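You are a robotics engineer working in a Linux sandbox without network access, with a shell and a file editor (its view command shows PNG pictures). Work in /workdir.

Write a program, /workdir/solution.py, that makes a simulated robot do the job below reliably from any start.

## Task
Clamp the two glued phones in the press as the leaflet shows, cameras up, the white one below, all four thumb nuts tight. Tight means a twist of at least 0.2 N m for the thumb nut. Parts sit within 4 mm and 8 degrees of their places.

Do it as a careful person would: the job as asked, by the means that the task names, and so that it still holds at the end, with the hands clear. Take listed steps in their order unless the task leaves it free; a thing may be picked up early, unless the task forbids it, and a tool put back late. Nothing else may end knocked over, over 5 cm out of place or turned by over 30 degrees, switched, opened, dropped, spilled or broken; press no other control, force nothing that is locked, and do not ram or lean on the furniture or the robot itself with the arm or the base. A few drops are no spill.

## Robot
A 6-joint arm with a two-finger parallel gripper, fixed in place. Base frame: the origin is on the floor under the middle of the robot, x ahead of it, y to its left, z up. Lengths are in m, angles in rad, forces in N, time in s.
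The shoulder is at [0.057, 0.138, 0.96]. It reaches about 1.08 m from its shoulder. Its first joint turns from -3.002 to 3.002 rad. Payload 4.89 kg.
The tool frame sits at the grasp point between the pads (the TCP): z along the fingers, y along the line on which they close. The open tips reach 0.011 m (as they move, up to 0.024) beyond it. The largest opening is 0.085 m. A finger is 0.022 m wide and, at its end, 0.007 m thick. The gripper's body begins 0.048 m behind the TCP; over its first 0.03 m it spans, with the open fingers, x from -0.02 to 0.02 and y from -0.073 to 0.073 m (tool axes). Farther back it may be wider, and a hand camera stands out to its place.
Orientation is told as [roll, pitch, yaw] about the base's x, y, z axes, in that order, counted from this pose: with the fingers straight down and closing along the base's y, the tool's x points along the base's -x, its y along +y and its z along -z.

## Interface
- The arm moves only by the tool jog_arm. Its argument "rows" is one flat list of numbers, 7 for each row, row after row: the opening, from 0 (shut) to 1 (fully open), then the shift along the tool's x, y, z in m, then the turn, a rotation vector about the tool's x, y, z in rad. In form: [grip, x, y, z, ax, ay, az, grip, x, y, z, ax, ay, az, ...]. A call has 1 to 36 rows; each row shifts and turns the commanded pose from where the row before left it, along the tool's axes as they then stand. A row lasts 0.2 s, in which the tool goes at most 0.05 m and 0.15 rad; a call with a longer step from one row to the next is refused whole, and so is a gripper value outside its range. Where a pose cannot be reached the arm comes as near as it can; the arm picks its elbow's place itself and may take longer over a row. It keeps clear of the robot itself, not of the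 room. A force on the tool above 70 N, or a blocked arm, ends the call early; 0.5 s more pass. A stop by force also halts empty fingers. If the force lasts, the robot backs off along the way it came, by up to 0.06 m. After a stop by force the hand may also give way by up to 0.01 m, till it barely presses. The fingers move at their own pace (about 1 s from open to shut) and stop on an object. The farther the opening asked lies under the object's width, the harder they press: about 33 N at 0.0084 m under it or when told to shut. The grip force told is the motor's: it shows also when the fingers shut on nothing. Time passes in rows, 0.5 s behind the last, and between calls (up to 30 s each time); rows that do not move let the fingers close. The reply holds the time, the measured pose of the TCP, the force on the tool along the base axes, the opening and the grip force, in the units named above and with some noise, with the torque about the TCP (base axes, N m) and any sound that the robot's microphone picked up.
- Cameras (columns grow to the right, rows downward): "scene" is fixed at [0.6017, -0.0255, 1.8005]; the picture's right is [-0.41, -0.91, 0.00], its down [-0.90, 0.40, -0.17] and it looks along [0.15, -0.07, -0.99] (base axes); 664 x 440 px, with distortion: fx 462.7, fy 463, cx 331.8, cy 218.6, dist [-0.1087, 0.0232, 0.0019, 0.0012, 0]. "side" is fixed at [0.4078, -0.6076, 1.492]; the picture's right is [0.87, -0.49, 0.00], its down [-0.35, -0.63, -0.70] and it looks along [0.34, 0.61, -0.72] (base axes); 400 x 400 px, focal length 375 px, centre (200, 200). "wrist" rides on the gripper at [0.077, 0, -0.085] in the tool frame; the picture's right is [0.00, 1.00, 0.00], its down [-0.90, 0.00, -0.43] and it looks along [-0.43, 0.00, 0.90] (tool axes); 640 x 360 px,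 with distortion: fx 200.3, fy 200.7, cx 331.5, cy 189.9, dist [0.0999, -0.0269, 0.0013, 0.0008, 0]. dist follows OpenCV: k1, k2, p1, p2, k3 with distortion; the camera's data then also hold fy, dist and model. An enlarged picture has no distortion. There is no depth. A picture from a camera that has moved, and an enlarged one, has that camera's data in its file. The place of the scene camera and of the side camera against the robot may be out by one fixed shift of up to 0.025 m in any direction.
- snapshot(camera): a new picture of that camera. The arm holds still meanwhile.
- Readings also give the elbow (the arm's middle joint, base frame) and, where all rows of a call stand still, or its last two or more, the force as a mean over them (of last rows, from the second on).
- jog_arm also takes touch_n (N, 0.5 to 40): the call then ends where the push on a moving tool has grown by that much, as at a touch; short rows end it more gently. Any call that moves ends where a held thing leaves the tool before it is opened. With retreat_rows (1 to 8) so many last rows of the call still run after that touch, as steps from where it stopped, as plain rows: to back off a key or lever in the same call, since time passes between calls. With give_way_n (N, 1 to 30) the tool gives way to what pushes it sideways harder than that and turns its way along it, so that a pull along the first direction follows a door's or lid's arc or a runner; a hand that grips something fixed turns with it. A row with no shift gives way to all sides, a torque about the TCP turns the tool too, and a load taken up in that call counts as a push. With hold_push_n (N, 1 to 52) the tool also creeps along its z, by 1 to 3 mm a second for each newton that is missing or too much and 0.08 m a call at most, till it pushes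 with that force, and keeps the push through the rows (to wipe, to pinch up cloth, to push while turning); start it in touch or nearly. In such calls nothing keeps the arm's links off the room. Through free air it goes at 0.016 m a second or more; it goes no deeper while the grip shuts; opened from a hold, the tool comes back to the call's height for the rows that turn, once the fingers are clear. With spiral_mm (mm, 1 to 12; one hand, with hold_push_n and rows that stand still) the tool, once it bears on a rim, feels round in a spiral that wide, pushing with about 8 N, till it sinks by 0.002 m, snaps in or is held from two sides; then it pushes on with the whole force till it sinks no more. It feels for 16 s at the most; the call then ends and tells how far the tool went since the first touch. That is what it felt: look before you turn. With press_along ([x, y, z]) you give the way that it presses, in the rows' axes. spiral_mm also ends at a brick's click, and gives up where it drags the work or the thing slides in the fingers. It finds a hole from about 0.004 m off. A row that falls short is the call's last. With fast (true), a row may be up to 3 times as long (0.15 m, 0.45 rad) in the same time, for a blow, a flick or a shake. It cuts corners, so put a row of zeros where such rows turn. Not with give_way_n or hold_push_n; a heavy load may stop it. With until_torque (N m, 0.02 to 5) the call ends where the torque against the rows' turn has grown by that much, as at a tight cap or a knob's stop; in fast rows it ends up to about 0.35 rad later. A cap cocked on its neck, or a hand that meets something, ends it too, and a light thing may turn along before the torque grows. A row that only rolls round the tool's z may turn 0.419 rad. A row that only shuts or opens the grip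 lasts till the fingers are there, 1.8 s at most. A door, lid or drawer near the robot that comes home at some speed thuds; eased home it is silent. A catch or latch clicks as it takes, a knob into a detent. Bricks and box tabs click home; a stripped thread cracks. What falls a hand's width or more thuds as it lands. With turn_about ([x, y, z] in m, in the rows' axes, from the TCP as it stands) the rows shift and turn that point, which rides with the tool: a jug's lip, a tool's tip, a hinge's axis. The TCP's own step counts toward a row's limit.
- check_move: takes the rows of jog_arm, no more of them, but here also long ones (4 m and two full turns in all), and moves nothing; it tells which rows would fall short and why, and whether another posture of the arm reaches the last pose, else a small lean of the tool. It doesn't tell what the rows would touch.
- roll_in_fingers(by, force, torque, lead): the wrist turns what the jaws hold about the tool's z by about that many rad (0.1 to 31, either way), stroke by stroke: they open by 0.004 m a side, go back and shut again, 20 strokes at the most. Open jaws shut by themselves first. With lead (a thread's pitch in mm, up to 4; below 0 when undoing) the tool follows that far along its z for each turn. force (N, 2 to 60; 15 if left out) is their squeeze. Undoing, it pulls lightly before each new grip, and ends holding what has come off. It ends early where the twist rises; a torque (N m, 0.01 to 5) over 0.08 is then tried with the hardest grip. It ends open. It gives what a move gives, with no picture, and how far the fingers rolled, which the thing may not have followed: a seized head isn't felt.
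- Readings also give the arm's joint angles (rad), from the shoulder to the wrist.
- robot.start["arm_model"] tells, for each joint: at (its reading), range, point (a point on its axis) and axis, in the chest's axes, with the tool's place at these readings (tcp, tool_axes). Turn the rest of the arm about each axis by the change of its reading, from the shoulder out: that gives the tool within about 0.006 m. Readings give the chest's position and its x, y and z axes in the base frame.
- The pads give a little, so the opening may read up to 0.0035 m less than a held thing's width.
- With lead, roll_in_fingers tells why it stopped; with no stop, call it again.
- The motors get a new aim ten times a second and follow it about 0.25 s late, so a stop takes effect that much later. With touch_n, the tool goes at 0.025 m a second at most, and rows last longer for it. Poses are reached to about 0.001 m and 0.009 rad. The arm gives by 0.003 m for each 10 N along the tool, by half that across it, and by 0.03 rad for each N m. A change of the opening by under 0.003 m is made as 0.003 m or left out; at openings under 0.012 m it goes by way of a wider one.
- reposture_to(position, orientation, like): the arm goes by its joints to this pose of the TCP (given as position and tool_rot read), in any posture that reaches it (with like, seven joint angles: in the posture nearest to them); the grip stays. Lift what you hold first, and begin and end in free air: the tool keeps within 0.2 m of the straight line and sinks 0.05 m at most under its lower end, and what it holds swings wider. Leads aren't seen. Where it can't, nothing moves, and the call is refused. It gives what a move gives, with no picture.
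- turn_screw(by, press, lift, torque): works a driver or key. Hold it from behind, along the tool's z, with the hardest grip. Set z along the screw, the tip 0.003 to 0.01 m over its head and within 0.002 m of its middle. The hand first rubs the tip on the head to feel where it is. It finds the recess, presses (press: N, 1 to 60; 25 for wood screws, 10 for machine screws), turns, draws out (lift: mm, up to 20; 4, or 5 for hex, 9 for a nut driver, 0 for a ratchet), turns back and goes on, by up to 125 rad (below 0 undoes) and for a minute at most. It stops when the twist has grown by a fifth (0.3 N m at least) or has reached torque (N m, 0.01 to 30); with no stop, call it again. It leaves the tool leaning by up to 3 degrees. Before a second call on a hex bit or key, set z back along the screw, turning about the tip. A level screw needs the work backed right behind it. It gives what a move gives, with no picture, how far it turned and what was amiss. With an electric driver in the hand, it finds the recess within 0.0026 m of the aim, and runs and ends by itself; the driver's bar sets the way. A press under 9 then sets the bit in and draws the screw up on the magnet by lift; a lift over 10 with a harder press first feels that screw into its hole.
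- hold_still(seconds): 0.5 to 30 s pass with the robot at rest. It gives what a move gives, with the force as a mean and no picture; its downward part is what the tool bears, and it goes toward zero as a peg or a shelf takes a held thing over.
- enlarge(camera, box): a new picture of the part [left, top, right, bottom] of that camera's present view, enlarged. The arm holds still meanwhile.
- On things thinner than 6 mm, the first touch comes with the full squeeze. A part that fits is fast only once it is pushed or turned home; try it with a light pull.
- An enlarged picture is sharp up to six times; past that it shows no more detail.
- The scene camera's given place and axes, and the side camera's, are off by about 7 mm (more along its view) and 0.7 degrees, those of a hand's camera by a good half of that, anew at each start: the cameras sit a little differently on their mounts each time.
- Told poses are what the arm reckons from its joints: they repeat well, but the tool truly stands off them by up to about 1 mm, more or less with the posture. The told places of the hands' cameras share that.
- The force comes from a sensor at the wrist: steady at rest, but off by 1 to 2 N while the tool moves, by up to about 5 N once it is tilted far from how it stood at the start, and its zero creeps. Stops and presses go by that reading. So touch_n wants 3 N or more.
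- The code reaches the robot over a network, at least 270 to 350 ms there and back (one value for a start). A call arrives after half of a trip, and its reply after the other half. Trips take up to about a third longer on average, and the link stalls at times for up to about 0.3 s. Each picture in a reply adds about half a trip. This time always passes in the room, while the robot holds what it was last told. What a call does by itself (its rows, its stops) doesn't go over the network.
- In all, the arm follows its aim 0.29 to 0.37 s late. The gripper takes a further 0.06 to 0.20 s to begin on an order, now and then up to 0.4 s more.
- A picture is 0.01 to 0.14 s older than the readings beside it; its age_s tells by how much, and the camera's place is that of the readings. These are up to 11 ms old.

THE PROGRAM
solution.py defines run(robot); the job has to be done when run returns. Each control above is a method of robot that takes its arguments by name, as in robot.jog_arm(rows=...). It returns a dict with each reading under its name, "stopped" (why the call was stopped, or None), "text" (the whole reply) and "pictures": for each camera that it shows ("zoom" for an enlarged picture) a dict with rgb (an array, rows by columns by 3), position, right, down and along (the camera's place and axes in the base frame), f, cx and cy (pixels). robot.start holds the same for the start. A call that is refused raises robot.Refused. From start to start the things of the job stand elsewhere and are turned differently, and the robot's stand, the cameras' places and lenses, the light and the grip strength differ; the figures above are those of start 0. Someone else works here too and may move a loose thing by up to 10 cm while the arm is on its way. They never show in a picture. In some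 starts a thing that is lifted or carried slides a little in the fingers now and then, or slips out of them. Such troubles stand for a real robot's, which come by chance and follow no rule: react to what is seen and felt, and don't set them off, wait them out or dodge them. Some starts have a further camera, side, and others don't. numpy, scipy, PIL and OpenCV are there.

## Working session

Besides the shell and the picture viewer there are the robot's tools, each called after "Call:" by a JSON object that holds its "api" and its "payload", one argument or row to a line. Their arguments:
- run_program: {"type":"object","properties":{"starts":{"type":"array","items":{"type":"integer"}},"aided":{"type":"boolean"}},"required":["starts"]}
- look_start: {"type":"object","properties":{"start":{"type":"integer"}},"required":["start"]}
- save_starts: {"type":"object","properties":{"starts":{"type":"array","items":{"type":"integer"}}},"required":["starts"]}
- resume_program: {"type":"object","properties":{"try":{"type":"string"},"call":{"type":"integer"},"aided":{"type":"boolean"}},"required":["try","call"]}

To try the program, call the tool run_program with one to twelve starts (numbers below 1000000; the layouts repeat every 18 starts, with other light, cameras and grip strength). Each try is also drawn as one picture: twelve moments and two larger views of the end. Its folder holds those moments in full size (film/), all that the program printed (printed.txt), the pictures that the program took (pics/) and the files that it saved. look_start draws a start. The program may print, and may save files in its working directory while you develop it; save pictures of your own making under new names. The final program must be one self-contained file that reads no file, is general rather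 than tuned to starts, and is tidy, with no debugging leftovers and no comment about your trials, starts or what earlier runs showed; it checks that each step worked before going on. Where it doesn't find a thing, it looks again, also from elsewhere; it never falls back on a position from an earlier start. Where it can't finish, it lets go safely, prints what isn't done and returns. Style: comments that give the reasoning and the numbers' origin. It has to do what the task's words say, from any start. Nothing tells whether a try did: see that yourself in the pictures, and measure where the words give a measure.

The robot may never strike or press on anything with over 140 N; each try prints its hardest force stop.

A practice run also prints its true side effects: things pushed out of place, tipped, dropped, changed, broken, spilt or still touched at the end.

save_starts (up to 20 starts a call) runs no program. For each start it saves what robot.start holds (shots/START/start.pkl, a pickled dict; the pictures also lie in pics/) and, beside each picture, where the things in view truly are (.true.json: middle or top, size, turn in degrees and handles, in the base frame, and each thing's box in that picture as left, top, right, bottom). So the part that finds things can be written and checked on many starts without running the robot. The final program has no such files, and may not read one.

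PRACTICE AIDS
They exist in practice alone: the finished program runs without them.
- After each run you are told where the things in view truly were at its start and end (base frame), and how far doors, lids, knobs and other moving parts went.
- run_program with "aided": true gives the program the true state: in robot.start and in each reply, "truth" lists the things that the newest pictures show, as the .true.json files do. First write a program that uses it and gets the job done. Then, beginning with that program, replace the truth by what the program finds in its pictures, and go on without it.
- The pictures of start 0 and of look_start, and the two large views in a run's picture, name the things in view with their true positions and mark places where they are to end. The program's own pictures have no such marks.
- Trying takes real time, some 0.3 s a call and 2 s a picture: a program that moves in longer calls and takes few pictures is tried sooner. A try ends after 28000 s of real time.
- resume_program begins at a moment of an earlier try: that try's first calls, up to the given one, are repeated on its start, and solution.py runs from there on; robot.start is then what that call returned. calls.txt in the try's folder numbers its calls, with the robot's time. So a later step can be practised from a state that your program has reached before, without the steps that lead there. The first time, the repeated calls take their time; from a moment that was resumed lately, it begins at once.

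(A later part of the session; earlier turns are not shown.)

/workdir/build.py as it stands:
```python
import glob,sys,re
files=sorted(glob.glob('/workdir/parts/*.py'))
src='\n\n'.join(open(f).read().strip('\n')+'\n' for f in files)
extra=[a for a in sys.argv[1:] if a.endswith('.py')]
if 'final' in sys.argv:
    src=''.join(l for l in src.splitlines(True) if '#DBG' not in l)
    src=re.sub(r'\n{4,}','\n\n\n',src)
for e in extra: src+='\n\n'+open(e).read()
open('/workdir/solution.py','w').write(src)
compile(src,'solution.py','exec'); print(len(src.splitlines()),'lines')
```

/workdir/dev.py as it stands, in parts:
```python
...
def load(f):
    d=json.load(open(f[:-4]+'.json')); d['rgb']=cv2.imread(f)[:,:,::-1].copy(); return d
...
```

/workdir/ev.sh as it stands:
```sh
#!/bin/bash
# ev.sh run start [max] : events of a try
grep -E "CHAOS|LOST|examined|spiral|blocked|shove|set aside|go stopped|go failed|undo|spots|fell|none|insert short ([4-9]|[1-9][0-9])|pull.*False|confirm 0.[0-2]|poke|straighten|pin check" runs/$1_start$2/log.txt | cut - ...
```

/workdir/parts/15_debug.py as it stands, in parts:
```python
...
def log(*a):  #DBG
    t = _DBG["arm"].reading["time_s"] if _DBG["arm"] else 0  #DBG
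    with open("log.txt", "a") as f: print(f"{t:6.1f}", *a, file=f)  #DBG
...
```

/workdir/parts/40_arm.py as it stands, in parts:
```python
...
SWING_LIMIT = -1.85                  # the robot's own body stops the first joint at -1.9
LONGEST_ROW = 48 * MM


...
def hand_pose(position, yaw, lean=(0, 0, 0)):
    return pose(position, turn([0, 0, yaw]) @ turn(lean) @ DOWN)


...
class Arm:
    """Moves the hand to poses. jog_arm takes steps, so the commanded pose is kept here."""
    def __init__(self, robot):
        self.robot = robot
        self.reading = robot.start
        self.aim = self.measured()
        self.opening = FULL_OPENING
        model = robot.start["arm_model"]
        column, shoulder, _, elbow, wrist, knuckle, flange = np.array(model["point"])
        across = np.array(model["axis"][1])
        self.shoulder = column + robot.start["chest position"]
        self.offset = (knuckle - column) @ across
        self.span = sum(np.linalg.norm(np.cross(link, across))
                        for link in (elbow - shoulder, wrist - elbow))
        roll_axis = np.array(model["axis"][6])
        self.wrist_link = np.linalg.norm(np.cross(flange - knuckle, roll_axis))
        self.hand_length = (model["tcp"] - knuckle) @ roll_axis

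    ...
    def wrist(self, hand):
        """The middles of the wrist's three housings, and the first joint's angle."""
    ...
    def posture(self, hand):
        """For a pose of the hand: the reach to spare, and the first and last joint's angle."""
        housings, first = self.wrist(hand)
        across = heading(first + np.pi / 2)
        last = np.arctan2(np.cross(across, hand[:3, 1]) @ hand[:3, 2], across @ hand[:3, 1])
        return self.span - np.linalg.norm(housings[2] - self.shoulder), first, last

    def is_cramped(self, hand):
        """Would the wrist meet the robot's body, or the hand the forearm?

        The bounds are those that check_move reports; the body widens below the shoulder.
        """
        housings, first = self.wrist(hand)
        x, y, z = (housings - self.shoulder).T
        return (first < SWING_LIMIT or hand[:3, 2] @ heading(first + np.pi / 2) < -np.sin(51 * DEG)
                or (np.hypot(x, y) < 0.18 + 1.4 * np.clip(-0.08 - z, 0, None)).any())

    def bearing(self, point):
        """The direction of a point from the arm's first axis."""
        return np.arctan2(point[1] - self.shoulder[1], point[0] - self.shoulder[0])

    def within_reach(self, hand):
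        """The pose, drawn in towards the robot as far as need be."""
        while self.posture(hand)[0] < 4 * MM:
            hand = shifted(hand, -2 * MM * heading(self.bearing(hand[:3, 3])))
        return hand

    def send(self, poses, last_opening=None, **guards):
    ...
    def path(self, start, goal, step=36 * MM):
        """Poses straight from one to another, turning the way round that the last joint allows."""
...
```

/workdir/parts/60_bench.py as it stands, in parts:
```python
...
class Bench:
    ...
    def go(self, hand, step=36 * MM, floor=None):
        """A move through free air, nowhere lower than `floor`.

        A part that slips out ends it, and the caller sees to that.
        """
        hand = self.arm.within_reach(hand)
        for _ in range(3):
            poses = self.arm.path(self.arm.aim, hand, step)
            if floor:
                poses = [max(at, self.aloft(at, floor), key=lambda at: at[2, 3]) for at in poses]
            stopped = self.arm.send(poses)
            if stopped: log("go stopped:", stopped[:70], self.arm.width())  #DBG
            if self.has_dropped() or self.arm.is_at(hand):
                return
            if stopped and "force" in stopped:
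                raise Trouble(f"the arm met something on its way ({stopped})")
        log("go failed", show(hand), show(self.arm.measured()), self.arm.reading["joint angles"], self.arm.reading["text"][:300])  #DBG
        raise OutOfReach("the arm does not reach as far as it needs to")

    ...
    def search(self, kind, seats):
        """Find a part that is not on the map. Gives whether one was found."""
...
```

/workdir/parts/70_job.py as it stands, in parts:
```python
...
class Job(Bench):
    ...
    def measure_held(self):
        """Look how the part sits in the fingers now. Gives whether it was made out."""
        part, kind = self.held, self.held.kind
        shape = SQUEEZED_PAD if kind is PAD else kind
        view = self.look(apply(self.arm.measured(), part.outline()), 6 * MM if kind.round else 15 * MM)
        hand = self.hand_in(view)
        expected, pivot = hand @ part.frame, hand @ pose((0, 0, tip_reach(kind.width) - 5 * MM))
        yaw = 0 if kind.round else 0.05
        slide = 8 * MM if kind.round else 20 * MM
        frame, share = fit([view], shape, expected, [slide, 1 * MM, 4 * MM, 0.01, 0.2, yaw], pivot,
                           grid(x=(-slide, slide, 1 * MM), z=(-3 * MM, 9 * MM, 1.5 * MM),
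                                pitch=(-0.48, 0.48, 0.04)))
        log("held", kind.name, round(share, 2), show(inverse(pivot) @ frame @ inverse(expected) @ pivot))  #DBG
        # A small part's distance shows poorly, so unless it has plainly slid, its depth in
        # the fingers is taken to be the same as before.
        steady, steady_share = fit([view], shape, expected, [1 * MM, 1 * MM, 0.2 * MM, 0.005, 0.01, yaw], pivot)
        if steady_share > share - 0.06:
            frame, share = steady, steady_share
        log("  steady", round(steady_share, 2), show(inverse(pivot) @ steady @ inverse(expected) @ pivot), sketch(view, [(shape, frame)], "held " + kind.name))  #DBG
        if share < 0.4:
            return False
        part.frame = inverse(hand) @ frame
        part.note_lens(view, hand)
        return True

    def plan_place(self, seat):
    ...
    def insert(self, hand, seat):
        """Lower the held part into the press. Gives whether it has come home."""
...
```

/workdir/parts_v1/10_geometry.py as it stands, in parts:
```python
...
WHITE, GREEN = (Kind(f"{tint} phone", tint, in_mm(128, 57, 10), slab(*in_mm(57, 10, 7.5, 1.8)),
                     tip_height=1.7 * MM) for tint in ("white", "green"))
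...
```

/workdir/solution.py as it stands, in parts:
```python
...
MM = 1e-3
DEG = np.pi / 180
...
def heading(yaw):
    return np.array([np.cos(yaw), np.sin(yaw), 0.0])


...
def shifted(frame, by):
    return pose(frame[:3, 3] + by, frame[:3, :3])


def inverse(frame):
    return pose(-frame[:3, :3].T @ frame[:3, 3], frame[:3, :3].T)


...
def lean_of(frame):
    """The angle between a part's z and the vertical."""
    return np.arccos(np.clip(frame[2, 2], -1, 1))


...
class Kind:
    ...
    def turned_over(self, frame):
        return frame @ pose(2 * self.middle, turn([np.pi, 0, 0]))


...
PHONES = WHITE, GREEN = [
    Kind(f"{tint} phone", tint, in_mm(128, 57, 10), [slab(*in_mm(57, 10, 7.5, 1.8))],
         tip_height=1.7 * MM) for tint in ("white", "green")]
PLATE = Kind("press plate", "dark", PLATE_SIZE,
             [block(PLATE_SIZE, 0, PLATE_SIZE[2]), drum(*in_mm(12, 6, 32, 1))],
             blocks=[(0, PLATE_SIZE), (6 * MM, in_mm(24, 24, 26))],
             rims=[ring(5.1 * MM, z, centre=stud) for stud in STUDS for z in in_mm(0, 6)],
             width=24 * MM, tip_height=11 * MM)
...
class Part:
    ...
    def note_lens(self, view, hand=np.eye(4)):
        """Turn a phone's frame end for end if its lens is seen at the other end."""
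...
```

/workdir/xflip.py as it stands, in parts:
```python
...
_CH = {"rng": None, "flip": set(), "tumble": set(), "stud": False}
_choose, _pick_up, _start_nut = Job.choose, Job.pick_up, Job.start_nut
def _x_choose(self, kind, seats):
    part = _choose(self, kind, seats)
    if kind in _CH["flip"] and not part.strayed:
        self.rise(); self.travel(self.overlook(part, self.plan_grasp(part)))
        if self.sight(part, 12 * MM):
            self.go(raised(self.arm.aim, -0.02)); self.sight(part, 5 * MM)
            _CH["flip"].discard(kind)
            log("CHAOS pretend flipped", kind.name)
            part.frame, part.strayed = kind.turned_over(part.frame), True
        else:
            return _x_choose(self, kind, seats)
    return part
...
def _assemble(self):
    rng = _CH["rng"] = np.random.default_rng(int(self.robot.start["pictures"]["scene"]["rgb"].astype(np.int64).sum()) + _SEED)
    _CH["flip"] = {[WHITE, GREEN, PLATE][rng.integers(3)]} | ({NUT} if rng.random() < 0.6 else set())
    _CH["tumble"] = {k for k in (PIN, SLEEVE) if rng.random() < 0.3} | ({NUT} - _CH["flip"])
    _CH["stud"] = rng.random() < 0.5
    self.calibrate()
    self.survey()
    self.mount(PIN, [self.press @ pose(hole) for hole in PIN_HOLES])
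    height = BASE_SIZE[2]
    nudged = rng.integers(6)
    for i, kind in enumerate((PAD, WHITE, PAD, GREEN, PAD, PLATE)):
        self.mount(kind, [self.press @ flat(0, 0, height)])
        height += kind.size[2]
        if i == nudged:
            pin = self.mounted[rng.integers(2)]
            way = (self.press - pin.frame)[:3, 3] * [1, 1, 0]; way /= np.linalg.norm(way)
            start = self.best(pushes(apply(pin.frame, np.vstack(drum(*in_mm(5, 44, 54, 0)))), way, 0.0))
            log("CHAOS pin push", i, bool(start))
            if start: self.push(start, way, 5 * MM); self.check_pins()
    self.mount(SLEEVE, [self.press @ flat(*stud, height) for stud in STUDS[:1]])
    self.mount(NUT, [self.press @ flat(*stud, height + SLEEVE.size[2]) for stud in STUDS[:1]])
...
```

View /workdir/runs/019_start39/film.png

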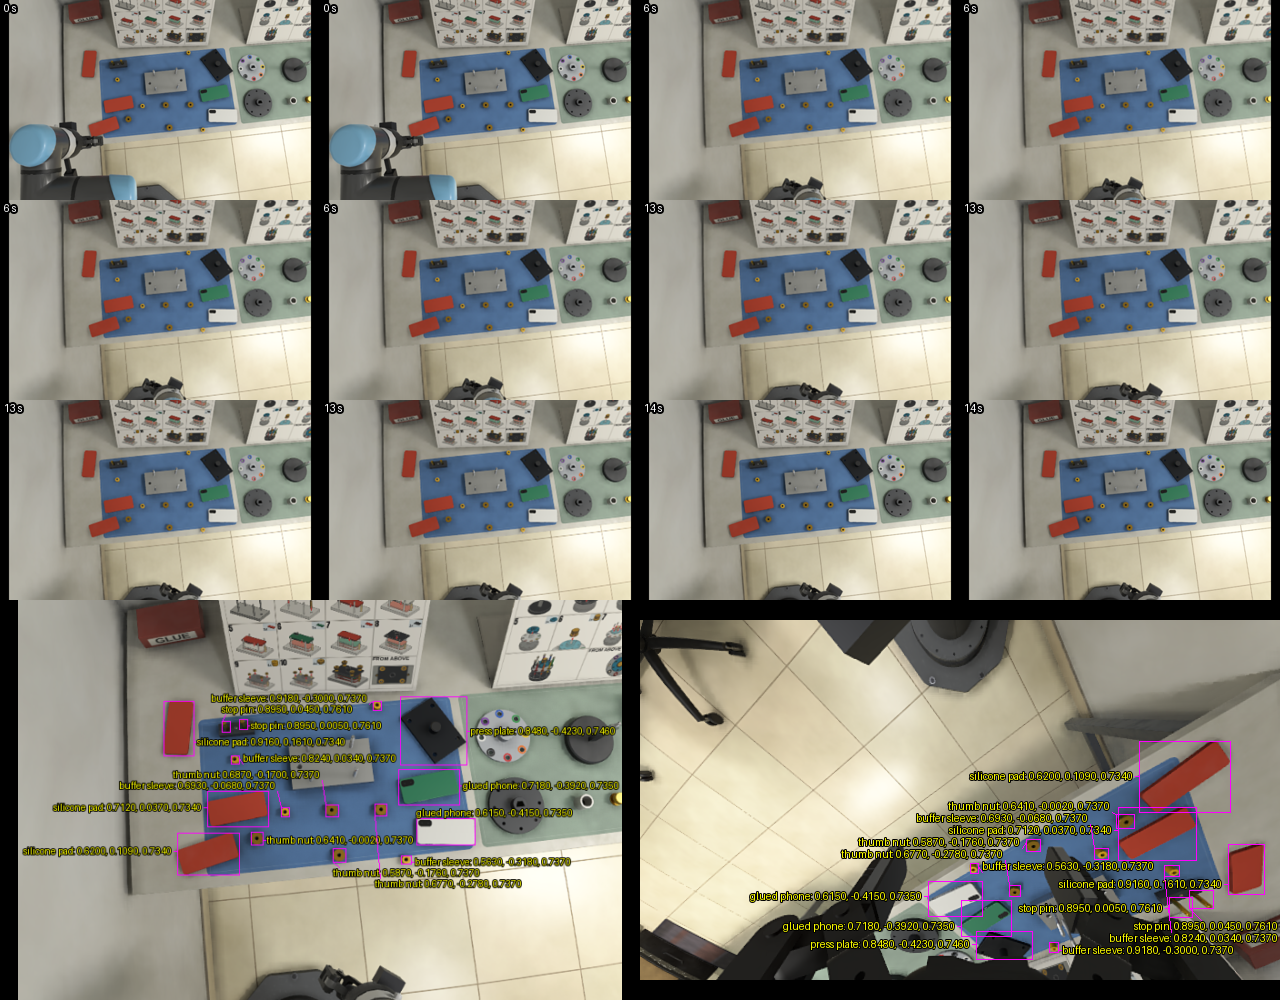

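```bash
cd /workdir && grep -h "go stopped" runs/01[2-9]*/log.txt | sed -E 's/^ *[0-9.]+ //; s/row [0-9]+/row N/; s/ 0\.[0-9]+$//' | cut -c1-70 | sort | uniq -c; grep -l "was blocked" runs/*/log.txt; for s in 36 41 44; do echo == $s; ./ev.sh 019 $s 60 150; done
```

```text
      1 go stopped: stopped in row N: the arm was blocked (upper arm on someth
      5 go stopped: stopped in row N: the arm was blocked; the commanded pose 
      1 go stopped: stopped in row N: the force on the tool passed its limit a
     13 go stopped: stopped in row N: the held thing left the tool; the comman
     41 go stopped: the held thing left the tool
runs/019_start39/log.txt
== 36
 174.5 examined white phone [  74. -152.] score 0.58 at [ 58.9 -99.3   5. ] lean 0 s016 TRUTH off [2. 1. 0.] tilt 0
 203.3 insert short 66.6 stopped in row 4: the force on the tool changed by [-1.9, 0.1, -0.5] 0.0567
 223.3 pin check 0.94 tint 0.88 lean 0.1 [-0.1 -0. ] s019 TRUTH off [1. 1. 0.] tilt 0
 229.6 pin check 0.74 tint 0.98 lean 0.2 [-0.1 -0.1] s020 TRUTH off [1. 1. 0.] tilt 0
 269.1 CHAOS pretend flipped green phone
 287.7   best of 1: none
 293.8 set aside short 0.1 lean 180 at [236. -69.  10.] True
 324.4 examined green phone [236. -69.] score 0.81 at [236.9 -67.7   6. ] lean 0 s026 TRUTH off [1. 1. 1.] tilt 0
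 355.0 CHAOS pin push 3 True
 363.0 shoved None [-0.4, -2.9, 0.4]
 368.4 pin check 0.89 tint 0.95 lean 2.6 [-0.1  2.2] s028 TRUTH off [1. 1. 0.] tilt 3
 368.4 straighten [-0.1  2.2  0. ]
 375.8 shoved None [0.5, 1.9, 0.0]
 380.2 pin check 0.83 tint 0.90 lean 0.5 [0.2 0.4] s029 TRUTH off [1. 0. 0.] tilt 0
 386.4 pin check 0.94 tint 0.98 lean 0.7 [-0.4 -0.5] s030 TRUTH off [1. 2. 0.] tilt 0
 492.3 CHAOS tumble thumb nut [ -15. -137.  124.]
 496.0 LOST thumb nut 0.0173 [ -15.2 -148.1  136. ] [-101.2  104.    38.7] 
 521.8 examined thumb nut [ -15. -137.] score 0.89 at [  34.2 -116.1   13.1] lean 90 s042 TRUTH off [1. 1. 2.] tilt 90
 554.1 set aside short -1.2 lean 7 at [236. -48.   2.] True
 585.5 examined thumb nut [236. -48.] score 0.92 at [236.5 -47.9  10. ] lean 0 s043 TRUTH off [1. 0. 1.] tilt 0
== 41
 143.0 CHAOS pretend flipped white phone
 161.4   best of 1: none
 172.3 set aside short 0.1 lean 180 at [-164. -149.   10.] True
 202.0 examined white phone [-164. -149.] score 0.97 at [-163.8 -148.9    6.3] lean 0 s016 TRUTH off [-1. -1.  1.] tilt 0
 263.1 CHAOS pin push 2 True
 270.9 shoved None [0.6, -0.9, 0.3]
 279.4 pin check 0.94 tint 1.00 lean 1.1 [-0.5  0.9] s021 TRUTH off [-1. -1.  0.] tilt 1
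 285.6 pin check 0.83 tint 1.00 lean 0.9 [ 0.5 -0.6] s022 TRUTH off [-0. -1.  0.] tilt 0
 352.9 go stopped: stopped in row 6: the held thing left the tool; the commanded pose is  0.0149
 352.9 LOST press plate 0.0149 [211.5  58.5 142.4] [169.1 -61.6   0. ] stopped in row 6: the held thing left the tool; the commande
 374.9 examined press plate [211.  59.] score 0.94 at [210.9  58.2   4.4] lean 0 s031 TRUTH off [-0. -0.  1.] tilt 0
 406.3 insert short 32.0 stopped in row 3: the force on the tool changed by [0.6, 0.0, -2.9] 0.0239
 420.6 pin check 0.96 tint 1.00 lean 1.2 [-0.5  1. ] s034 TRUTH off [-1. -1.  0.] tilt 1
 426.7 pin check 0.95 tint 1.00 lean 0.7 [ 0.3 -0.6] s035 TRUTH off [-0. -1.  0.] tilt 0
 444.7 CHAOS tumble buffer sleeve [ 27. -85. 129.]
 447.6 LOST buffer sleeve 0.0093 [  23.5 -100.1  141.5] [-82.7 105.8  40.2] 
 472.5 examined buffer sleeve [ 27. -85.] score 0.03 at [48. 37. 75.] lean 0 s038 TRUTH off [-62. -17.  68.] tilt 0
 479.1   spots []
 501.8 examined buffer sleeve [ 0. 30.] score 0.00 at [ 167.5 -138.6    8. ] lean 90 s039 TRUTH off [-43. -75.   1.] tilt 0
 525.8 examined buffer sleeve [   0. -140.] score 0.05 at [ 147.6 -307.1    9.1] lean 90 s040 TRUTH off [-212.  -55.    2.] tilt 0
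 550.4 examined buffer sleeve [-220.   30.] score 0.06 at [-12.7  63.2   9.1] lean 90 s041 TRUTH off [-35.  43.   2.] tilt 0
 576.0 examined buffer sleeve [-220. -140.] score 0.05 at [-365.7 -302.7    8.8] lean 72 s042 TRUTH off [-269.   16.    2.] tilt 0
 599.6 examined buffer sleeve [220.  30.] score 0.09 at [155.6 187.7 108.7] lean 90 s043 TRUTH off [  89. -125.  102.] tilt 0
 624.6 examined buffer sleeve [ 220. -140.] score 0.03 at [ 370.7 -313.1    7. ] lean 0 s044 TRUTH off [-217. -278.    0.] tilt 0
 646.3 insert short 23.4 stopped in row 5: the force on the tool changed by [1.2, 0.7, -1.0] 0.0167
 654.5 spiral short 1.4 [1.8 1. ] time_s: 654.5
 678.8 CHAOS tumble thumb nut [   8. -131.  123.]
 681.9 LOST thumb nut 0.0167 [   5.4 -141.1  136.4] [-90.7 114.2  32.6] 
 706.6 examined thumb nut [   8. -131.] score 0.74 at [111.5 -54.9   5. ] lean 180 s050 TRUTH off [-0. -1.  1.] tilt 180
 735.1 examined thumb nut [111. -55.] score 0.94 at [111.5 -54.9   5. ] lean 180 s051 TRUTH off [-0. -1.  1.] tilt 180
 768.0 set aside short 0.2 lean 90 at [210. -89.  13.] True
 794.8 examined thumb nut [210. -89.] score 0.87 at [220.  -90.1  13.1] lean 90 s052 TRUTH off [-0. -1.  1.] tilt 90
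 826.7 set aside short -1.2 lean 30 at [213. -70.   7.] True
 854.0 examined thumb nut [213. -70.] score 0.93 at [211.8 -71.3  10. ] lean 0 s053 TRUTH off [-1. -1.  1.] tilt 0
 888.7 CHAOS drop over stud
 893.0 LOST thumb nut 0.0167 [ 48.   32.5 154.8] [-1.669e+02 -6.680e+01 -1.000e-01] 
 913.0 examined thumb nut [48. 34.] score 0.70 at [ 50.7  28.9 101.1] lean 0 s055 TRUTH off [-2. -1. -0.] tilt 18
 947.7 set aside short -0.6 lean 0 at [-204.  -89.    1.] True
 965.6 go stopped: stopped in row 7: the held thing left the tool; the commanded pose is  0.0167
 965.6 LOST thumb nut 0.0167 [ -67.5 -143.1  151.7] [163.   75.9  -0. ] stopped in row 7: the held thing left the tool; the commande
 986.8 examined thumb nut [ -68. -143.] score 0.92 at [ -77.4 -137.6   10. ] lean 0 s059 TRUTH off [-1. -1.  1.] tilt 0
== 44
 217.7 CHAOS pretend flipped green phone
 236.3   best of 1: none
 242.0 set aside short -0.1 lean 180 at [ 196. -109.   10.] True
 265.7 examined green phone [ 196. -109.] score 0.81 at [ 196.8 -109.1    5.9] lean 0 s022 TRUTH off [ 1. -1.  1.] tilt 0
 291.9 insert short 47.7 stopped in row 4: the force on the tool changed by [0.3, 0.6, -0.6] 0.0572
 306.4 pin check 0.91 tint 1.00 lean 0.4 [-0.3  0.2] s025 TRUTH off [ 0. -0. -0.] tilt 0
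 312.6 pin check 0.75 tint 1.00 lean 1.1 [ 0.3 -0.9] s026 TRUTH off [ 0. -1. -0.] tilt 0
 346.0 CHAOS pin push 4 True
 354.1 shoved None [0.1, 5.8, 1.0]
 362.6 pin check 1.00 tint 1.00 lean 0.9 [0.2 0.8] s030 TRUTH off [ 1. -0. -0.] tilt 0
 368.8 pin check 0.85 tint 1.00 lean 4.3 [ 0.5 -3.7] s031 TRUTH off [ 0. -1. -0.] tilt 4
 368.8 straighten [ 0.5 -3.7  0. ]
 376.3 shoved None [0.7, -1.0, 0.4]
 380.8 pin check 0.93 tint 1.00 lean 1.8 [ 0.2 -1.5] s032 TRUTH off [ 0. -0. -0.] tilt 1
 422.1 CHAOS tumble buffer sleeve [ 50. -76. 121.]
 425.2 LOST buffer sleeve 0.0079 [ 48.3 -88.1 136.4] [-96.1 110.5  34.8] 
 450.0 examined buffer sleeve [ 50. -76.] score 0.91 at [ 20.6 -85.9   7. ] lean 0 s038 TRUTH off [ 0. -1. -0.] tilt 0
 487.1 CHAOS pretend flipped thumb nut
 516.9 set aside short -0.9 lean 90 at [216. -96.  13.] True
 542.0 examined thumb nut [216. -96.] score 0.85 at [217.6 -85.4  13.1] lean 90 s042 TRUTH off [-0. -1.  1.] tilt 90
 575.2 set aside short -0.7 lean 7 at [196. -29.   2.] True
 604.4 examined thumb nut [196. -29.] score 0.88 at [197.1 -29.3  10. ] lean 0 s043 TRUTH off [ 0. -1.  0.] tilt 0
```

```bash
cd /workdir && for s in 45 46 42 37 38 40; do echo == $s; ./ev.sh 019 $s 60 130 | grep -v "pin check.*tilt [01]$"; done
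```

```text
== 45
 138.6 CHAOS pretend flipped white phone
 161.9   best of 1: none
 167.4 set aside short -0.2 lean 180 at [ 239. -148.   10.] True
 191.1 examined white phone [ 239. -148.] score 0.88 at [ 238.6 -148.3    5. ] lean 0 s016 TRUTH off [ 0. -0.  0.] tilt 0
 250.6 CHAOS pin push 2 True
 258.3 shoved None [0.4, -3.1, 0.3]
 263.4 pin check 0.93 tint 0.98 lean 2.5 [0.2 2.1] s021 TRUTH off [ 1. -0.  0.] tilt 3
 263.4 straighten [0.2 2.1 0. ]
 271.1 shoved None [0.1, 0.4, 0.5]
 402.2 CHAOS tumble thumb nut [ -11. -135.  134.]
 405.1 LOST thumb nut 0.0167 [ -14.  -148.5  144.1] [-83.8 103.4  42. ] 
 429.9 examined thumb nut [ -11. -135.] score 0.95 at [  -5.3 -117.5   10. ] lean 0 s038 TRUTH off [ 0. -1.  1.] tilt 0
 447.0 LOST thumb nut 0.0164 [  -5.5 -117.5   27.9] [-4.580e+01 -1.739e+02  1.000e-01] 
 474.1 examined thumb nut [  -5. -118.] score 0.92 at [ -44.1 -183.    10. ] lean 0 s039 TRUTH off [ 1. -1.  1.] tilt 0
 502.8 examined thumb nut [ -44. -183.] score 0.94 at [ -43.9 -183.1   10. ] lean 0 s040 TRUTH off [ 0. -1.  1.] tilt 0
 537.6 CHAOS drop over stud
 542.1 LOST thumb nut 0.0173 [ 48.4  33.4 155.7] [-1.632e+02 -7.570e+01  1.000e-01] 
 562.5 examined thumb nut [48. 34.] score 0.95 at [ 48.   33.4 100.5] lean 0 s042 TRUTH off [-0. -0.  0.] tilt 0
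 562.5 fell onto its stud
== 46
  67.1 CHAOS tumble stop pin [-93.  39. 130.]
  70.2 LOST stop pin 0.0 [-92.7  11.9 150.5] [-96.6  94.5  48.1] 
  94.8 examined stop pin [-93.  39.] score 0.72 at [-128.4   15.7    5. ] lean 90 s007 TRUTH off [ 0. -1. -1.] tilt 90
 114.5   best of 36: none
 123.7 set aside short 0.0 lean 0 at [-121. -149.    0.] True
 215.9 CHAOS pin push 0 True
 223.7 shoved None [0.3, 0.7, 0.6]
 261.3 insert short 66.0 stopped in row 4: the force on the tool changed by [0.4, -1.2, -1.0] 0.0568
 268.1 insert short 66.3 stopped in row 4: the force on the tool changed by [0.7, 0.0, -1.2] 0.0568
 274.9 insert short 67.1 stopped in row 3: the force on the tool changed by [-0.4, -1.6, -0.1] 0.0568
 335.4 CHAOS pretend flipped green phone
 358.9   best of 1: none
 365.0 set aside short -0.1 lean 180 at [ 219. -109.   10.] True
 388.9 examined green phone [ 219. -109.] score 0.65 at [ 219.6 -108.6    5. ] lean 0 s032 TRUTH off [-0. -1. -1.] tilt 0
 510.2 insert short 23.8 stopped in row 4: the force on the tool changed by [-0.9, -0.8, 1.3] 0.0167
 516.0 spiral short 1.3 [-0.8 -0. ] time_s: 516.0
 524.8 CHAOS pretend flipped thumb nut
 553.0 set aside short 0.2 lean 90 at [234. -86.  13.] True
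 581.0 examined thumb nut [234. -86.] score 0.92 at [242.7 -90.2  13.1] lean 90 s045 TRUTH off [ 0. -1.  1.] tilt 90
 614.5 set aside short -1.0 lean 8 at [-240.  -29.    2.] True
 644.4 examined thumb nut [-240.  -29.] score 0.90 at [-240.1  -28.8   10. ] lean 0 s046 TRUTH off [-0. -1. -0.] tilt 0
 680.9 CHAOS drop over stud
 685.4 LOST thumb nut 0.0173 [ 48.3  32.3 155.7] [161.5  78.9   0.2] 
 705.8 examined thumb nut [48. 33.] score 0.97 at [ 48.1  33.8 100.7] lean 0 s048 TRUTH off [-0. -0. -0.] tilt 0
 705.8 fell onto its stud
== 42
  69.7 CHAOS tumble stop pin [-95.  37. 132.]
  72.7 LOST stop pin 0.0 [-93.   11.2 154.2] [-103.5   94.2   47. ] 
  98.4 examined stop pin [-95.  37.] score 0.66 at [-129.4   50.7    5. ] lean 90 s007 TRUTH off [-1. -1. -0.] tilt 90
 116.5   best of 36: none
 123.9 set aside short -0.2 lean 90 at [  22. -122.    5.] True
 154.9 examined stop pin [  22. -122.] score 0.72 at [  -1.3 -109.7    5. ] lean 90 s008 TRUTH off [-1. -0. -0.] tilt 90
 352.9   best of 190: none
 361.6   best of 30: none
 380.6 examined silicone pad [-279.  232.] score 0.97 at [-280.4  231.3    5. ] lean 0 s026 TRUTH off [-1. -1.  1.] tilt 0
 380.6   best of 16360: none
 380.6   best of 114: none
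 380.6   best of 114: none
 380.6 shove 0.05 [-0.98700933 -0.16066293  0.        ]
 398.8 shoved None [3.0, 0.9, 2.5]
 425.3 examined silicone pad [-272.  182.] score 0.92 at [-272.2  182.7    4. ] lean 0 s027 TRUTH off [-1. -1. -0.] tilt 0
 461.2 CHAOS pin push 4 True
 469.6 shoved None [0.8, 4.5, -0.1]
 474.2 pin check 0.96 tint 1.00 lean 0.9 [-0.4  0.7] s029 TRUTH off [-1. -1. -0.] tilt 180
 480.5 pin check 0.92 tint 1.00 lean 5.4 [ 0.4 -4.6] s030 TRUTH off [-1. -1. -1.] tilt 5
 480.5 straighten [ 0.4 -4.6  0. ]
 489.1 shoved None [0.0, -1.0, -0.5]
 494.0 pin check 0.93 tint 0.98 lean 1.9 [-0.  -1.7] s031 TRUTH off [-1.  0. -0.] tilt 2
 499.2 CHAOS pretend flipped press plate
 499.2   best of 0: none
 499.2   best of 114: none
 499.2   best of 114: none
== 37
 142.4 CHAOS pin push 0 True
 150.5 shoved None [-0.4, 1.5, -0.4]
 188.9 insert short 66.2 stopped in row 4: the force on the tool changed by [-1.3, -0.1, -0.2] 0.0567
 204.5 insert short 66.3 stopped in row 4: the force on the tool changed by [-1.5, -0.6, -0.5] 0.0567
 211.7 insert short 67.6 stopped in row 4: the force on the tool changed by [-1.0, -0.1, 0.4] 0.0567
 342.9 CHAOS pretend flipped press plate
 342.9   best of 0: none
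 342.9   best of 114: none
 342.9   best of 114: none
 342.9   best of 114: none
 342.9   best of 114: none
== 38
 230.1 CHAOS pin push 3 True
 238.3 shoved None [0.1, 3.5, 0.8]
 253.1 pin check 0.66 tint 0.99 lean 4.4 [ 0.7 -3.8] s024 TRUTH off [ 1. -1.  0.] tilt 4
 253.1 straighten [ 0.7 -3.8  0. ]
 260.7 shoved None [0.4, -0.6, 0.0]
 309.9 CHAOS pretend flipped press plate
 309.9   best of 0: none
 309.9   best of 114: none
 309.9   best of 114: none
 309.9   best of 114: none
 309.9   best of 114: none
 309.9   best of 114: none
 309.9   best of 114: none
 309.9   best of 114: none
 309.9   best of 114: none
== 40
  67.8 CHAOS tumble stop pin [-92.  42. 149.]
  70.7 LOST stop pin 0.0 [-92.5  12.2 164.4] [-86.2  89.8  53.8] 
  97.6 examined stop pin [-91.  42.] score 0.68 at [-121.7   40.2    5. ] lean 90 s007 TRUTH off [-0.  0. -0.] tilt 90
 200.3 CHAOS pin push 0 True
 208.7 shoved None [0.9, 0.9, 0.8]
 346.1 CHAOS pretend flipped press plate
 346.1   best of 0: none
 346.1   best of 114: none
 346.1   best of 114: none
 346.1   best of 114: none
```

```bash
cd /workdir && for s in 37 46; do echo == $s; grep -E "^ *[0-9.]+ (press|adjust)" runs/019_start$s/log.txt | cut -c1-220;  sed -n '/=== mount white/,/=== mount sil/p' runs/019_start$s/log.txt | grep -vE "best of" | cut -c1-130 | head -36; done
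```

```text
== 37
  24.3 adjust median miss 0.11 dz 0.8
  35.9 adjust median miss 0.11 dz 0.0
  35.9 press [790.9 -30.4 730.7] [ -0.   -0.  -90.2] mount [-2.1  2.2 -2. ] [ 0.1 -0.4  0.3] scene [ -3.1 -17.3   7. ] [ 0.   0.  -0.5]
 161.5 === mount white phone real 186
 164.5 sight white phone 0.97 [-1.2  0.4  0.3] [0.  0.  0.2] s016
 167.1 sight white phone 0.95 [ 0.4 -0.1  0.4] [0. 0. 0.] s017
 173.1 gripped 0.0567 True [-0.1  0.  21.9] [-180.     0.    -0.5] [-0.4, -0.2, -0.1]
 178.5 held white phone 0.9 [-0.3  0.6 -0.7] [ 0.  -0.2  0.2]
 178.5   steady 0.84 [-0.4  0.6 -0.1] [-0.  -0.4  0.2] s018
 181.3 settle [ 0.06 -0.52  0.34]
 184.2 settle [ 0.06 -0.62  0.54]
 187.2 settle [ 0.06 -0.02 -0.36]
 188.9 insert short 66.2 stopped in row 4: the force on the tool changed by [-1.3, -0.1, -0.2] 0.0567
 191.8 held white phone 0.91 [-0.   0.  -0.1] [ 0. -0. -0.]
 191.8   steady 0.91 [-0.  0. -0.] [ 0. -0. -0.] s019
 194.4 settle [-0.27 -0.43 -0.04]
 197.3 settle [-0.32 -0.45  0.06]
 200.4 settle [-0.22  0.75  0.16]
 204.5 insert short 66.3 stopped in row 4: the force on the tool changed by [-1.5, -0.6, -0.5] 0.0567
 207.4 held white phone 0.91 [ 0.  0. -0.] [ 0. -0. -0.]
 207.4   steady 0.91 [ 0.  0. -0.] [ 0. -0. -0.] s020
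 210.1 settle [ 0.37 -0.24  0.37]
 211.7 insert short 67.6 stopped in row 4: the force on the tool changed by [-1.0, -0.1, 0.4] 0.0567
 214.6 held white phone 0.92 [ 0. -0. -0.] [ 0.  -0.1 -0. ]
 214.6   steady 0.92 [ 0. -0. -0.] [ 0. -0. -0.] s021
 217.2 settle [ 0.18  0.17 -0.83]
 222.3 insert short 0.8 stopped in row 19: the force on the tool changed b [-1.0, -0.1, 0.1] 0.0567
 226.0 confirm 0.79
 232.2 pin check 0.94 tint 0.90 lean 1.0 [-0.1  0.9] s022 TRUTH off [ 1. -1.  1.] tilt 0
 238.5 pin check 0.72 tint 0.99 lean 1.3 [-0.3 -1.1] s023 TRUTH off [ 0. -1.  1.] tilt 0
 238.5 === mount silicone pad real 282
== 46
  23.4 adjust median miss 0.06 dz -0.3
  34.4 adjust median miss 0.06 dz 0.0
  34.4 press [790.  -80.2 729.5] [ -0.   -0.  -90.1] mount [-0.5 -2.3  1.5] [-0.1 -0.1 -0.2] scene [ 1.4 -5.9 23. ] [ 0.  0. -0.]
 238.4 === mount white phone real 247
 241.6 sight white phone 0.97 [ 0.4 -0.8  0.5] [0.  0.  0.2] s019
 244.0 sight white phone 0.85 [-0.4 -0.1  0.5] [0. 0. 0.] s020
 249.4 gripped 0.0568 True [-0.3  0.  21.9] [ -0.  179.9  -0. ] [0.0, -0.5, 0.4]
 257.2 held white phone 0.82 [-0.  -1.  -1.1] [-0.  -0.   0.1]
 257.2   steady 0.72 [-0.2 -0.6  0. ] [ 0.  -0.3  0.2] s021
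 259.7 settle [ 0.2   0.18 -0.  ]
 261.3 insert short 66.0 stopped in row 4: the force on the tool changed by [0.4, -1.2, -1.0] 0.0568
 264.1 held white phone 0.85 [ 0.  -0.  -0.1] [-0.1 -0.1  0.1]
 264.1   steady 0.85 [ 0. -0. -0.] [-0.  -0.1  0. ] s022
 266.6 settle [-0.02 -0.01 -0.37]
 268.1 insert short 66.3 stopped in row 4: the force on the tool changed by [0.7, 0.0, -1.2] 0.0568
 270.9 held white phone 0.84 [ 0.   0.  -0.1] [-0.1 -0.1  0. ]
 270.9   steady 0.85 [ 0.  0. -0.] [-0.  -0.1  0. ] s023
 273.4 settle [-0.02 -0.19 -0.34]
 274.9 insert short 67.1 stopped in row 3: the force on the tool changed by [-0.4, -1.6, -0.1] 0.0568
 277.8 held white phone 0.84 [ 0.   0.  -0.1] [-0.1 -0.  -0. ]
 277.8   steady 0.85 [-0.  0. -0.] [-0. -0. -0.] s024
 280.3 settle [ 0.08  0.2  -0.12]
 285.3 insert short 1.2 stopped in row 19: the force on the tool changed b [0.4, -1.3, 0.8] 0.0568
 288.8 confirm 0.75
 291.1 pin check 0.93 tint 1.00 lean 0.3 [-0.   0.3] s025 TRUTH off [ 0. -1. -1.] tilt 0
 297.2 pin check 0.65 tint 1.00 lean 0.8 [ 0.7 -0.4] s026 TRUTH off [ 0. -0. -1.] tilt 0
 297.2 === mount silicone pad real 323
```

```bash
cd /workdir && cat > t23.py <<'E'
import glob,re,numpy as np,collections
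rows=collections.defaultdict(list)
for f in sorted(glob.glob('runs/01[2-9]_*/log.txt')+glob.glob('runs/02*/log.txt')):
    L=open(f).read().splitlines(); first=False
    for i,l in enumerate(L):
        if ' gripped ' in l: first=True; cur=None
        m=re.match(r' *[\d.]+ held (\w+ \w+) ([\d.]+) \[(.*?)\] \[(.*?)\]',l)
        if m and first:
            m2=re.match(r' *[\d.]+ +steady ([\d.]+) \[(.*?)\] \[(.*?)\]',L[i+1])
            if not m2: continue
            st=float(m2[1])>float(m[2])-0.06
            cur=(m[1],np.array((m2[2] if st else m[3]).split(),float),np.array((m2[3] if st else m[4]).split(),float)); first=False
        m=re.search(r'insert short ([-\d.]+) (stopped)?',l)
        if m and cur:
            if not (float(m[1])>3.5 and not m[2]): rows[cur[0]].append((abs(cur[1][1]),abs(cur[2][2]),float(m[1])>3.5))
            cur=None
for k,v in rows.items():
    v=np.array(v); b=v[:,2]>0
    print(k,len(v),'blocked',b.sum(),'|y| ok %.2f'%v[~b,0].mean(),'blocked',np.sort(v[b,0]),'yaw ok %.2f'%v[~b,1].mean(),np.sort(v[b,1]), 'ok with y>=.5:',(v[~b,0]>=.5).sum())
E
python3 t23.py
```

```text
stop pin 87 blocked 5 |y| ok 0.40 blocked [0.1 0.2 0.3 0.5 0.6] yaw ok 0.00 [0. 0. 0. 0. 0.] ok with y>=.5: 34
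silicone pad 114 blocked 5 |y| ok 0.41 blocked [0.2 0.5 0.5 0.5 0.6] yaw ok 0.13 [0.1 0.1 0.1 0.1 0.1] ok with y>=.5: 46
white phone 34 blocked 8 |y| ok 0.34 blocked [0.3 0.4 0.6 0.6 0.7 0.8 0.8 1. ] yaw ok 0.12 [0.  0.  0.1 0.1 0.1 0.1 0.2 0.2] ok with y>=.5: 7
green phone 39 blocked 7 |y| ok 0.37 blocked [0.1 0.2 0.3 0.3 0.4 0.5 0.8] yaw ok 0.22 [0.  0.1 0.1 0.1 0.2 0.3 0.4] ok with y>=.5: 13
press plate 32 blocked 6 |y| ok 0.37 blocked [0.2 0.3 0.4 0.6 0.6 0.6] yaw ok 0.14 [0.  0.  0.2 0.3 0.4 0.4] ok with y>=.5: 9
buffer sleeve 107 blocked 23 |y| ok 0.41 blocked [0.1 0.2 0.2 0.3 0.3 0.3 0.4 0.4 0.4 0.4 0.4 0.4 0.6 0.8 0.8 0.8 0.8 0.9
 1.  1.  1.  1.  1. ] yaw ok 0.00 [0. 0. 0. 0. 0. 0. 0. 0. 0. 0. 0. 0. 0. 0. 0. 0. 0. 0. 0. 0. 0. 0. 0.] ok with y>=.5: 30
```

```bash
cd /workdir && python3 - <<'E'
def sub(f,a,b):
    s=open(f).read(); assert s.count(a)==1,(f,a,s.count(a)); open(f,'w').write(s.replace(a,b))
sub('parts/40_arm.py','''LONGEST_ROW = 48 * MM
''','''MAX_RECLINE = 8 * DEG                # so the elbow needs hardly more room than the shoulder
LONGEST_ROW = 48 * MM
''')
sub('parts/40_arm.py','''        self.span = sum(np.linalg.norm(np.cross(link, across))
                        for link in (elbow - shoulder, wrist - elbow))
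''','''        self.links = np.linalg.norm(np.cross([elbow - shoulder, wrist - elbow], across), axis=1)
''')
sub('parts/40_arm.py','''        return self.span - np.linalg.norm(housings[2] - self.shoulder), first, last
''','''        return self.links.sum() - np.linalg.norm(housings[2] - self.shoulder), first, last

    def recline(self, hand):
        """How far the upper arm leans back, where no camera sees and a wall may stand."""
        housings, first = self.wrist(hand)
        way, (upper, fore) = housings[2] - self.shoulder, self.links
        cosine = (upper ** 2 + way @ way - fore ** 2) / (2 * upper * np.linalg.norm(way))
        return np.arccos(np.clip(cosine, -1, 1)) - np.arctan2(way @ heading(first), way[2])
''')
sub('parts/40_arm.py','''        return (first < SWING_LIMIT or hand[:3, 2] @ heading(first + np.pi / 2) < -np.sin(51 * DEG)
''','''        return (first < SWING_LIMIT or self.recline(hand) > MAX_RECLINE
                or hand[:3, 2] @ heading(first + np.pi / 2) < -np.sin(51 * DEG)
''')
sub('parts/40_arm.py','''        """The pose, drawn in towards the robot as far as need be."""
        while self.posture(hand)[0] < 4 * MM:
            hand = shifted(hand, -2 * MM * heading(self.bearing(hand[:3, 3])))
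        return hand
''','''        """The pose, drawn in towards the robot or pushed out from it as far as need be."""
        outward = 2 * MM * heading(self.bearing(hand[:3, 3]))
        while self.posture(hand)[0] < 4 * MM:
            hand = shifted(hand, -outward)
        while self.recline(hand) > MAX_RECLINE:
            hand = shifted(hand, outward)
        return hand
''')
sub('parts/60_bench.py','''            if stopped and "force" in stopped:
''','''            if stopped and "left the tool" not in stopped:
''')
sub('parts/70_job.py','''        part.frame = inverse(hand) @ frame
        part.note_lens(view, hand)
''','''        part.frame = inverse(hand) @ frame
        part.note_lens(view, hand)
        part.frame[1, 3] = 0             # the fingers centre it better than the camera measures
''')
s=open('xflip.py').read()
s=s.replace('''def _x_choose(self, kind, seats):
    part = _choose(self, kind, seats)
''','''def _x_choose(self, kind, seats):
    part = _choose(self, kind, seats)
    if _CH.get("again") is kind and part.strayed and lean_of(part.frame) < 0.1:
        _CH["again"] = None
        log("CHAOS pretend flipped again", kind.name)
        part.frame = kind.turned_over(part.frame)
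''').replace('''            _CH["flip"].discard(kind)
''','''            _CH["flip"].discard(kind)
            _CH["again"] = kind if kind in PHONES else None
''').replace("[WHITE, GREEN, PLATE][rng.integers(3)]","[WHITE, GREEN][rng.integers(2)]")
open('xflip.py','w').write(s)
E
python3 build.py && python3 - <<'E'
import sys; sys.path.insert(0,'/workdir')
import pickle
from solution import *
class R: start=pickle.load(open('/workdir/shots/3/start.pkl','rb'))
arm=Arm(R)
print(arm.recline(hand_pose([0.3844, -0.1322, 1.0223],-0.562)), arm.recline(arm.aim), R.start['joint angles'])
for b in (-0.9,-1.4):
    h=arm.within_reach(hand_pose([*(arm.shoulder+0.38*heading(b))[:2],0.75+0.235+0.011],b)); print(h[:3,3], arm.posture(h), np.hypot(*(h[:3,3]-arm.shoulder)[:2]))
# a leaning hand near the base
h=arm.within_reach(hand_pose([0.3,-0.1,0.95],0,(0,-1.0,0))); print(h[:3,3],arm.recline(h))
for i in range(18):
    R.start=pickle.load(open(f'/workdir/shots/{i}/start.pkl','rb')); a=Arm(R); print(i,np.round(a.aim[:3,3],2),round(a.recline(a.aim),2),np.round(a.shoulder,2),end=' | ')
E
grep -n "\.span" parts/*.py t20.py
```

```text
2102 lines
0.3805818704575602 -0.031895127435593085 [-0.808, 0.031, 0.0, 1.719, 1.749, 1.571, -0.81]
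[ 0.32614907 -0.33516392  0.996     ] (np.float64(0.4032726445507793), np.float64(-1.2184135318688698), np.float64(-0.3184135318688698)) 0.4279999999999997
[ 0.13284594 -0.42167248  0.996     ] (np.float64(0.4032726445507792), np.float64(-1.7184135318688685), np.float64(-0.31841353186886867)) 0.4279999999999999
[ 0.4605817  -0.16700387  0.95      ] 0.13091566268189636
0 [0.54 0.15 1.01] -0.04 [0.06 0.   0.96] | 1 [ 0.49 -0.3   1.05] -0.07 [ 0.06 -0.    0.96] | 2 [ 0.53 -0.07  1.02] 0.03 [0.06 0.   0.96] | 3 [ 0.5  -0.27  1.07] -0.03 [0.06 0.   0.96] | 4 [ 0.53 -0.17  1.  ] -0.05 [0.06 0.   0.96] | 5 [ 0.56 -0.07  1.07] 0.01 [0.06 0.   0.96] | 6 [ 0.48 -0.14  1.07] 0.14 [0.06 0.   0.96] | 7 [ 0.52 -0.21  1.  ] -0.04 [ 0.06 -0.    0.96] | 8 [0.32 0.35 1.02] 0.14 [ 0.06 -0.    0.96] | 9 [0.55 0.11 1.04] -0.01 [0.06 0.   0.96] | 10 [ 0.44 -0.22  0.99] 0.1 [0.06 0.   0.96] | 11 [ 0.58 -0.09  1.04] -0.08 [ 0.06 -0.    0.96] | 12 [0.63 0.04 1.05] -0.16 [ 0.06 -0.    0.96] | 13 [0.35 0.32 1.05] 0.17 [ 0.06 -0.    0.96] | 14 [ 0.56 -0.02  1.08] 0.01 [ 0.06 -0.    0.96] | 15 [ 0.44 -0.37  1.02] -0.11 [0.06 0.   0.96] | 16 [0.6  0.15 1.05] -0.16 [ 0.06 -0.    0.96] | 17 [0.38 0.41 1.02] -0.07 [0.06 0.   0.96] | 
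```

```bash
cd /workdir
python3 build.py xflip.py
```

```text
2168 lines
```

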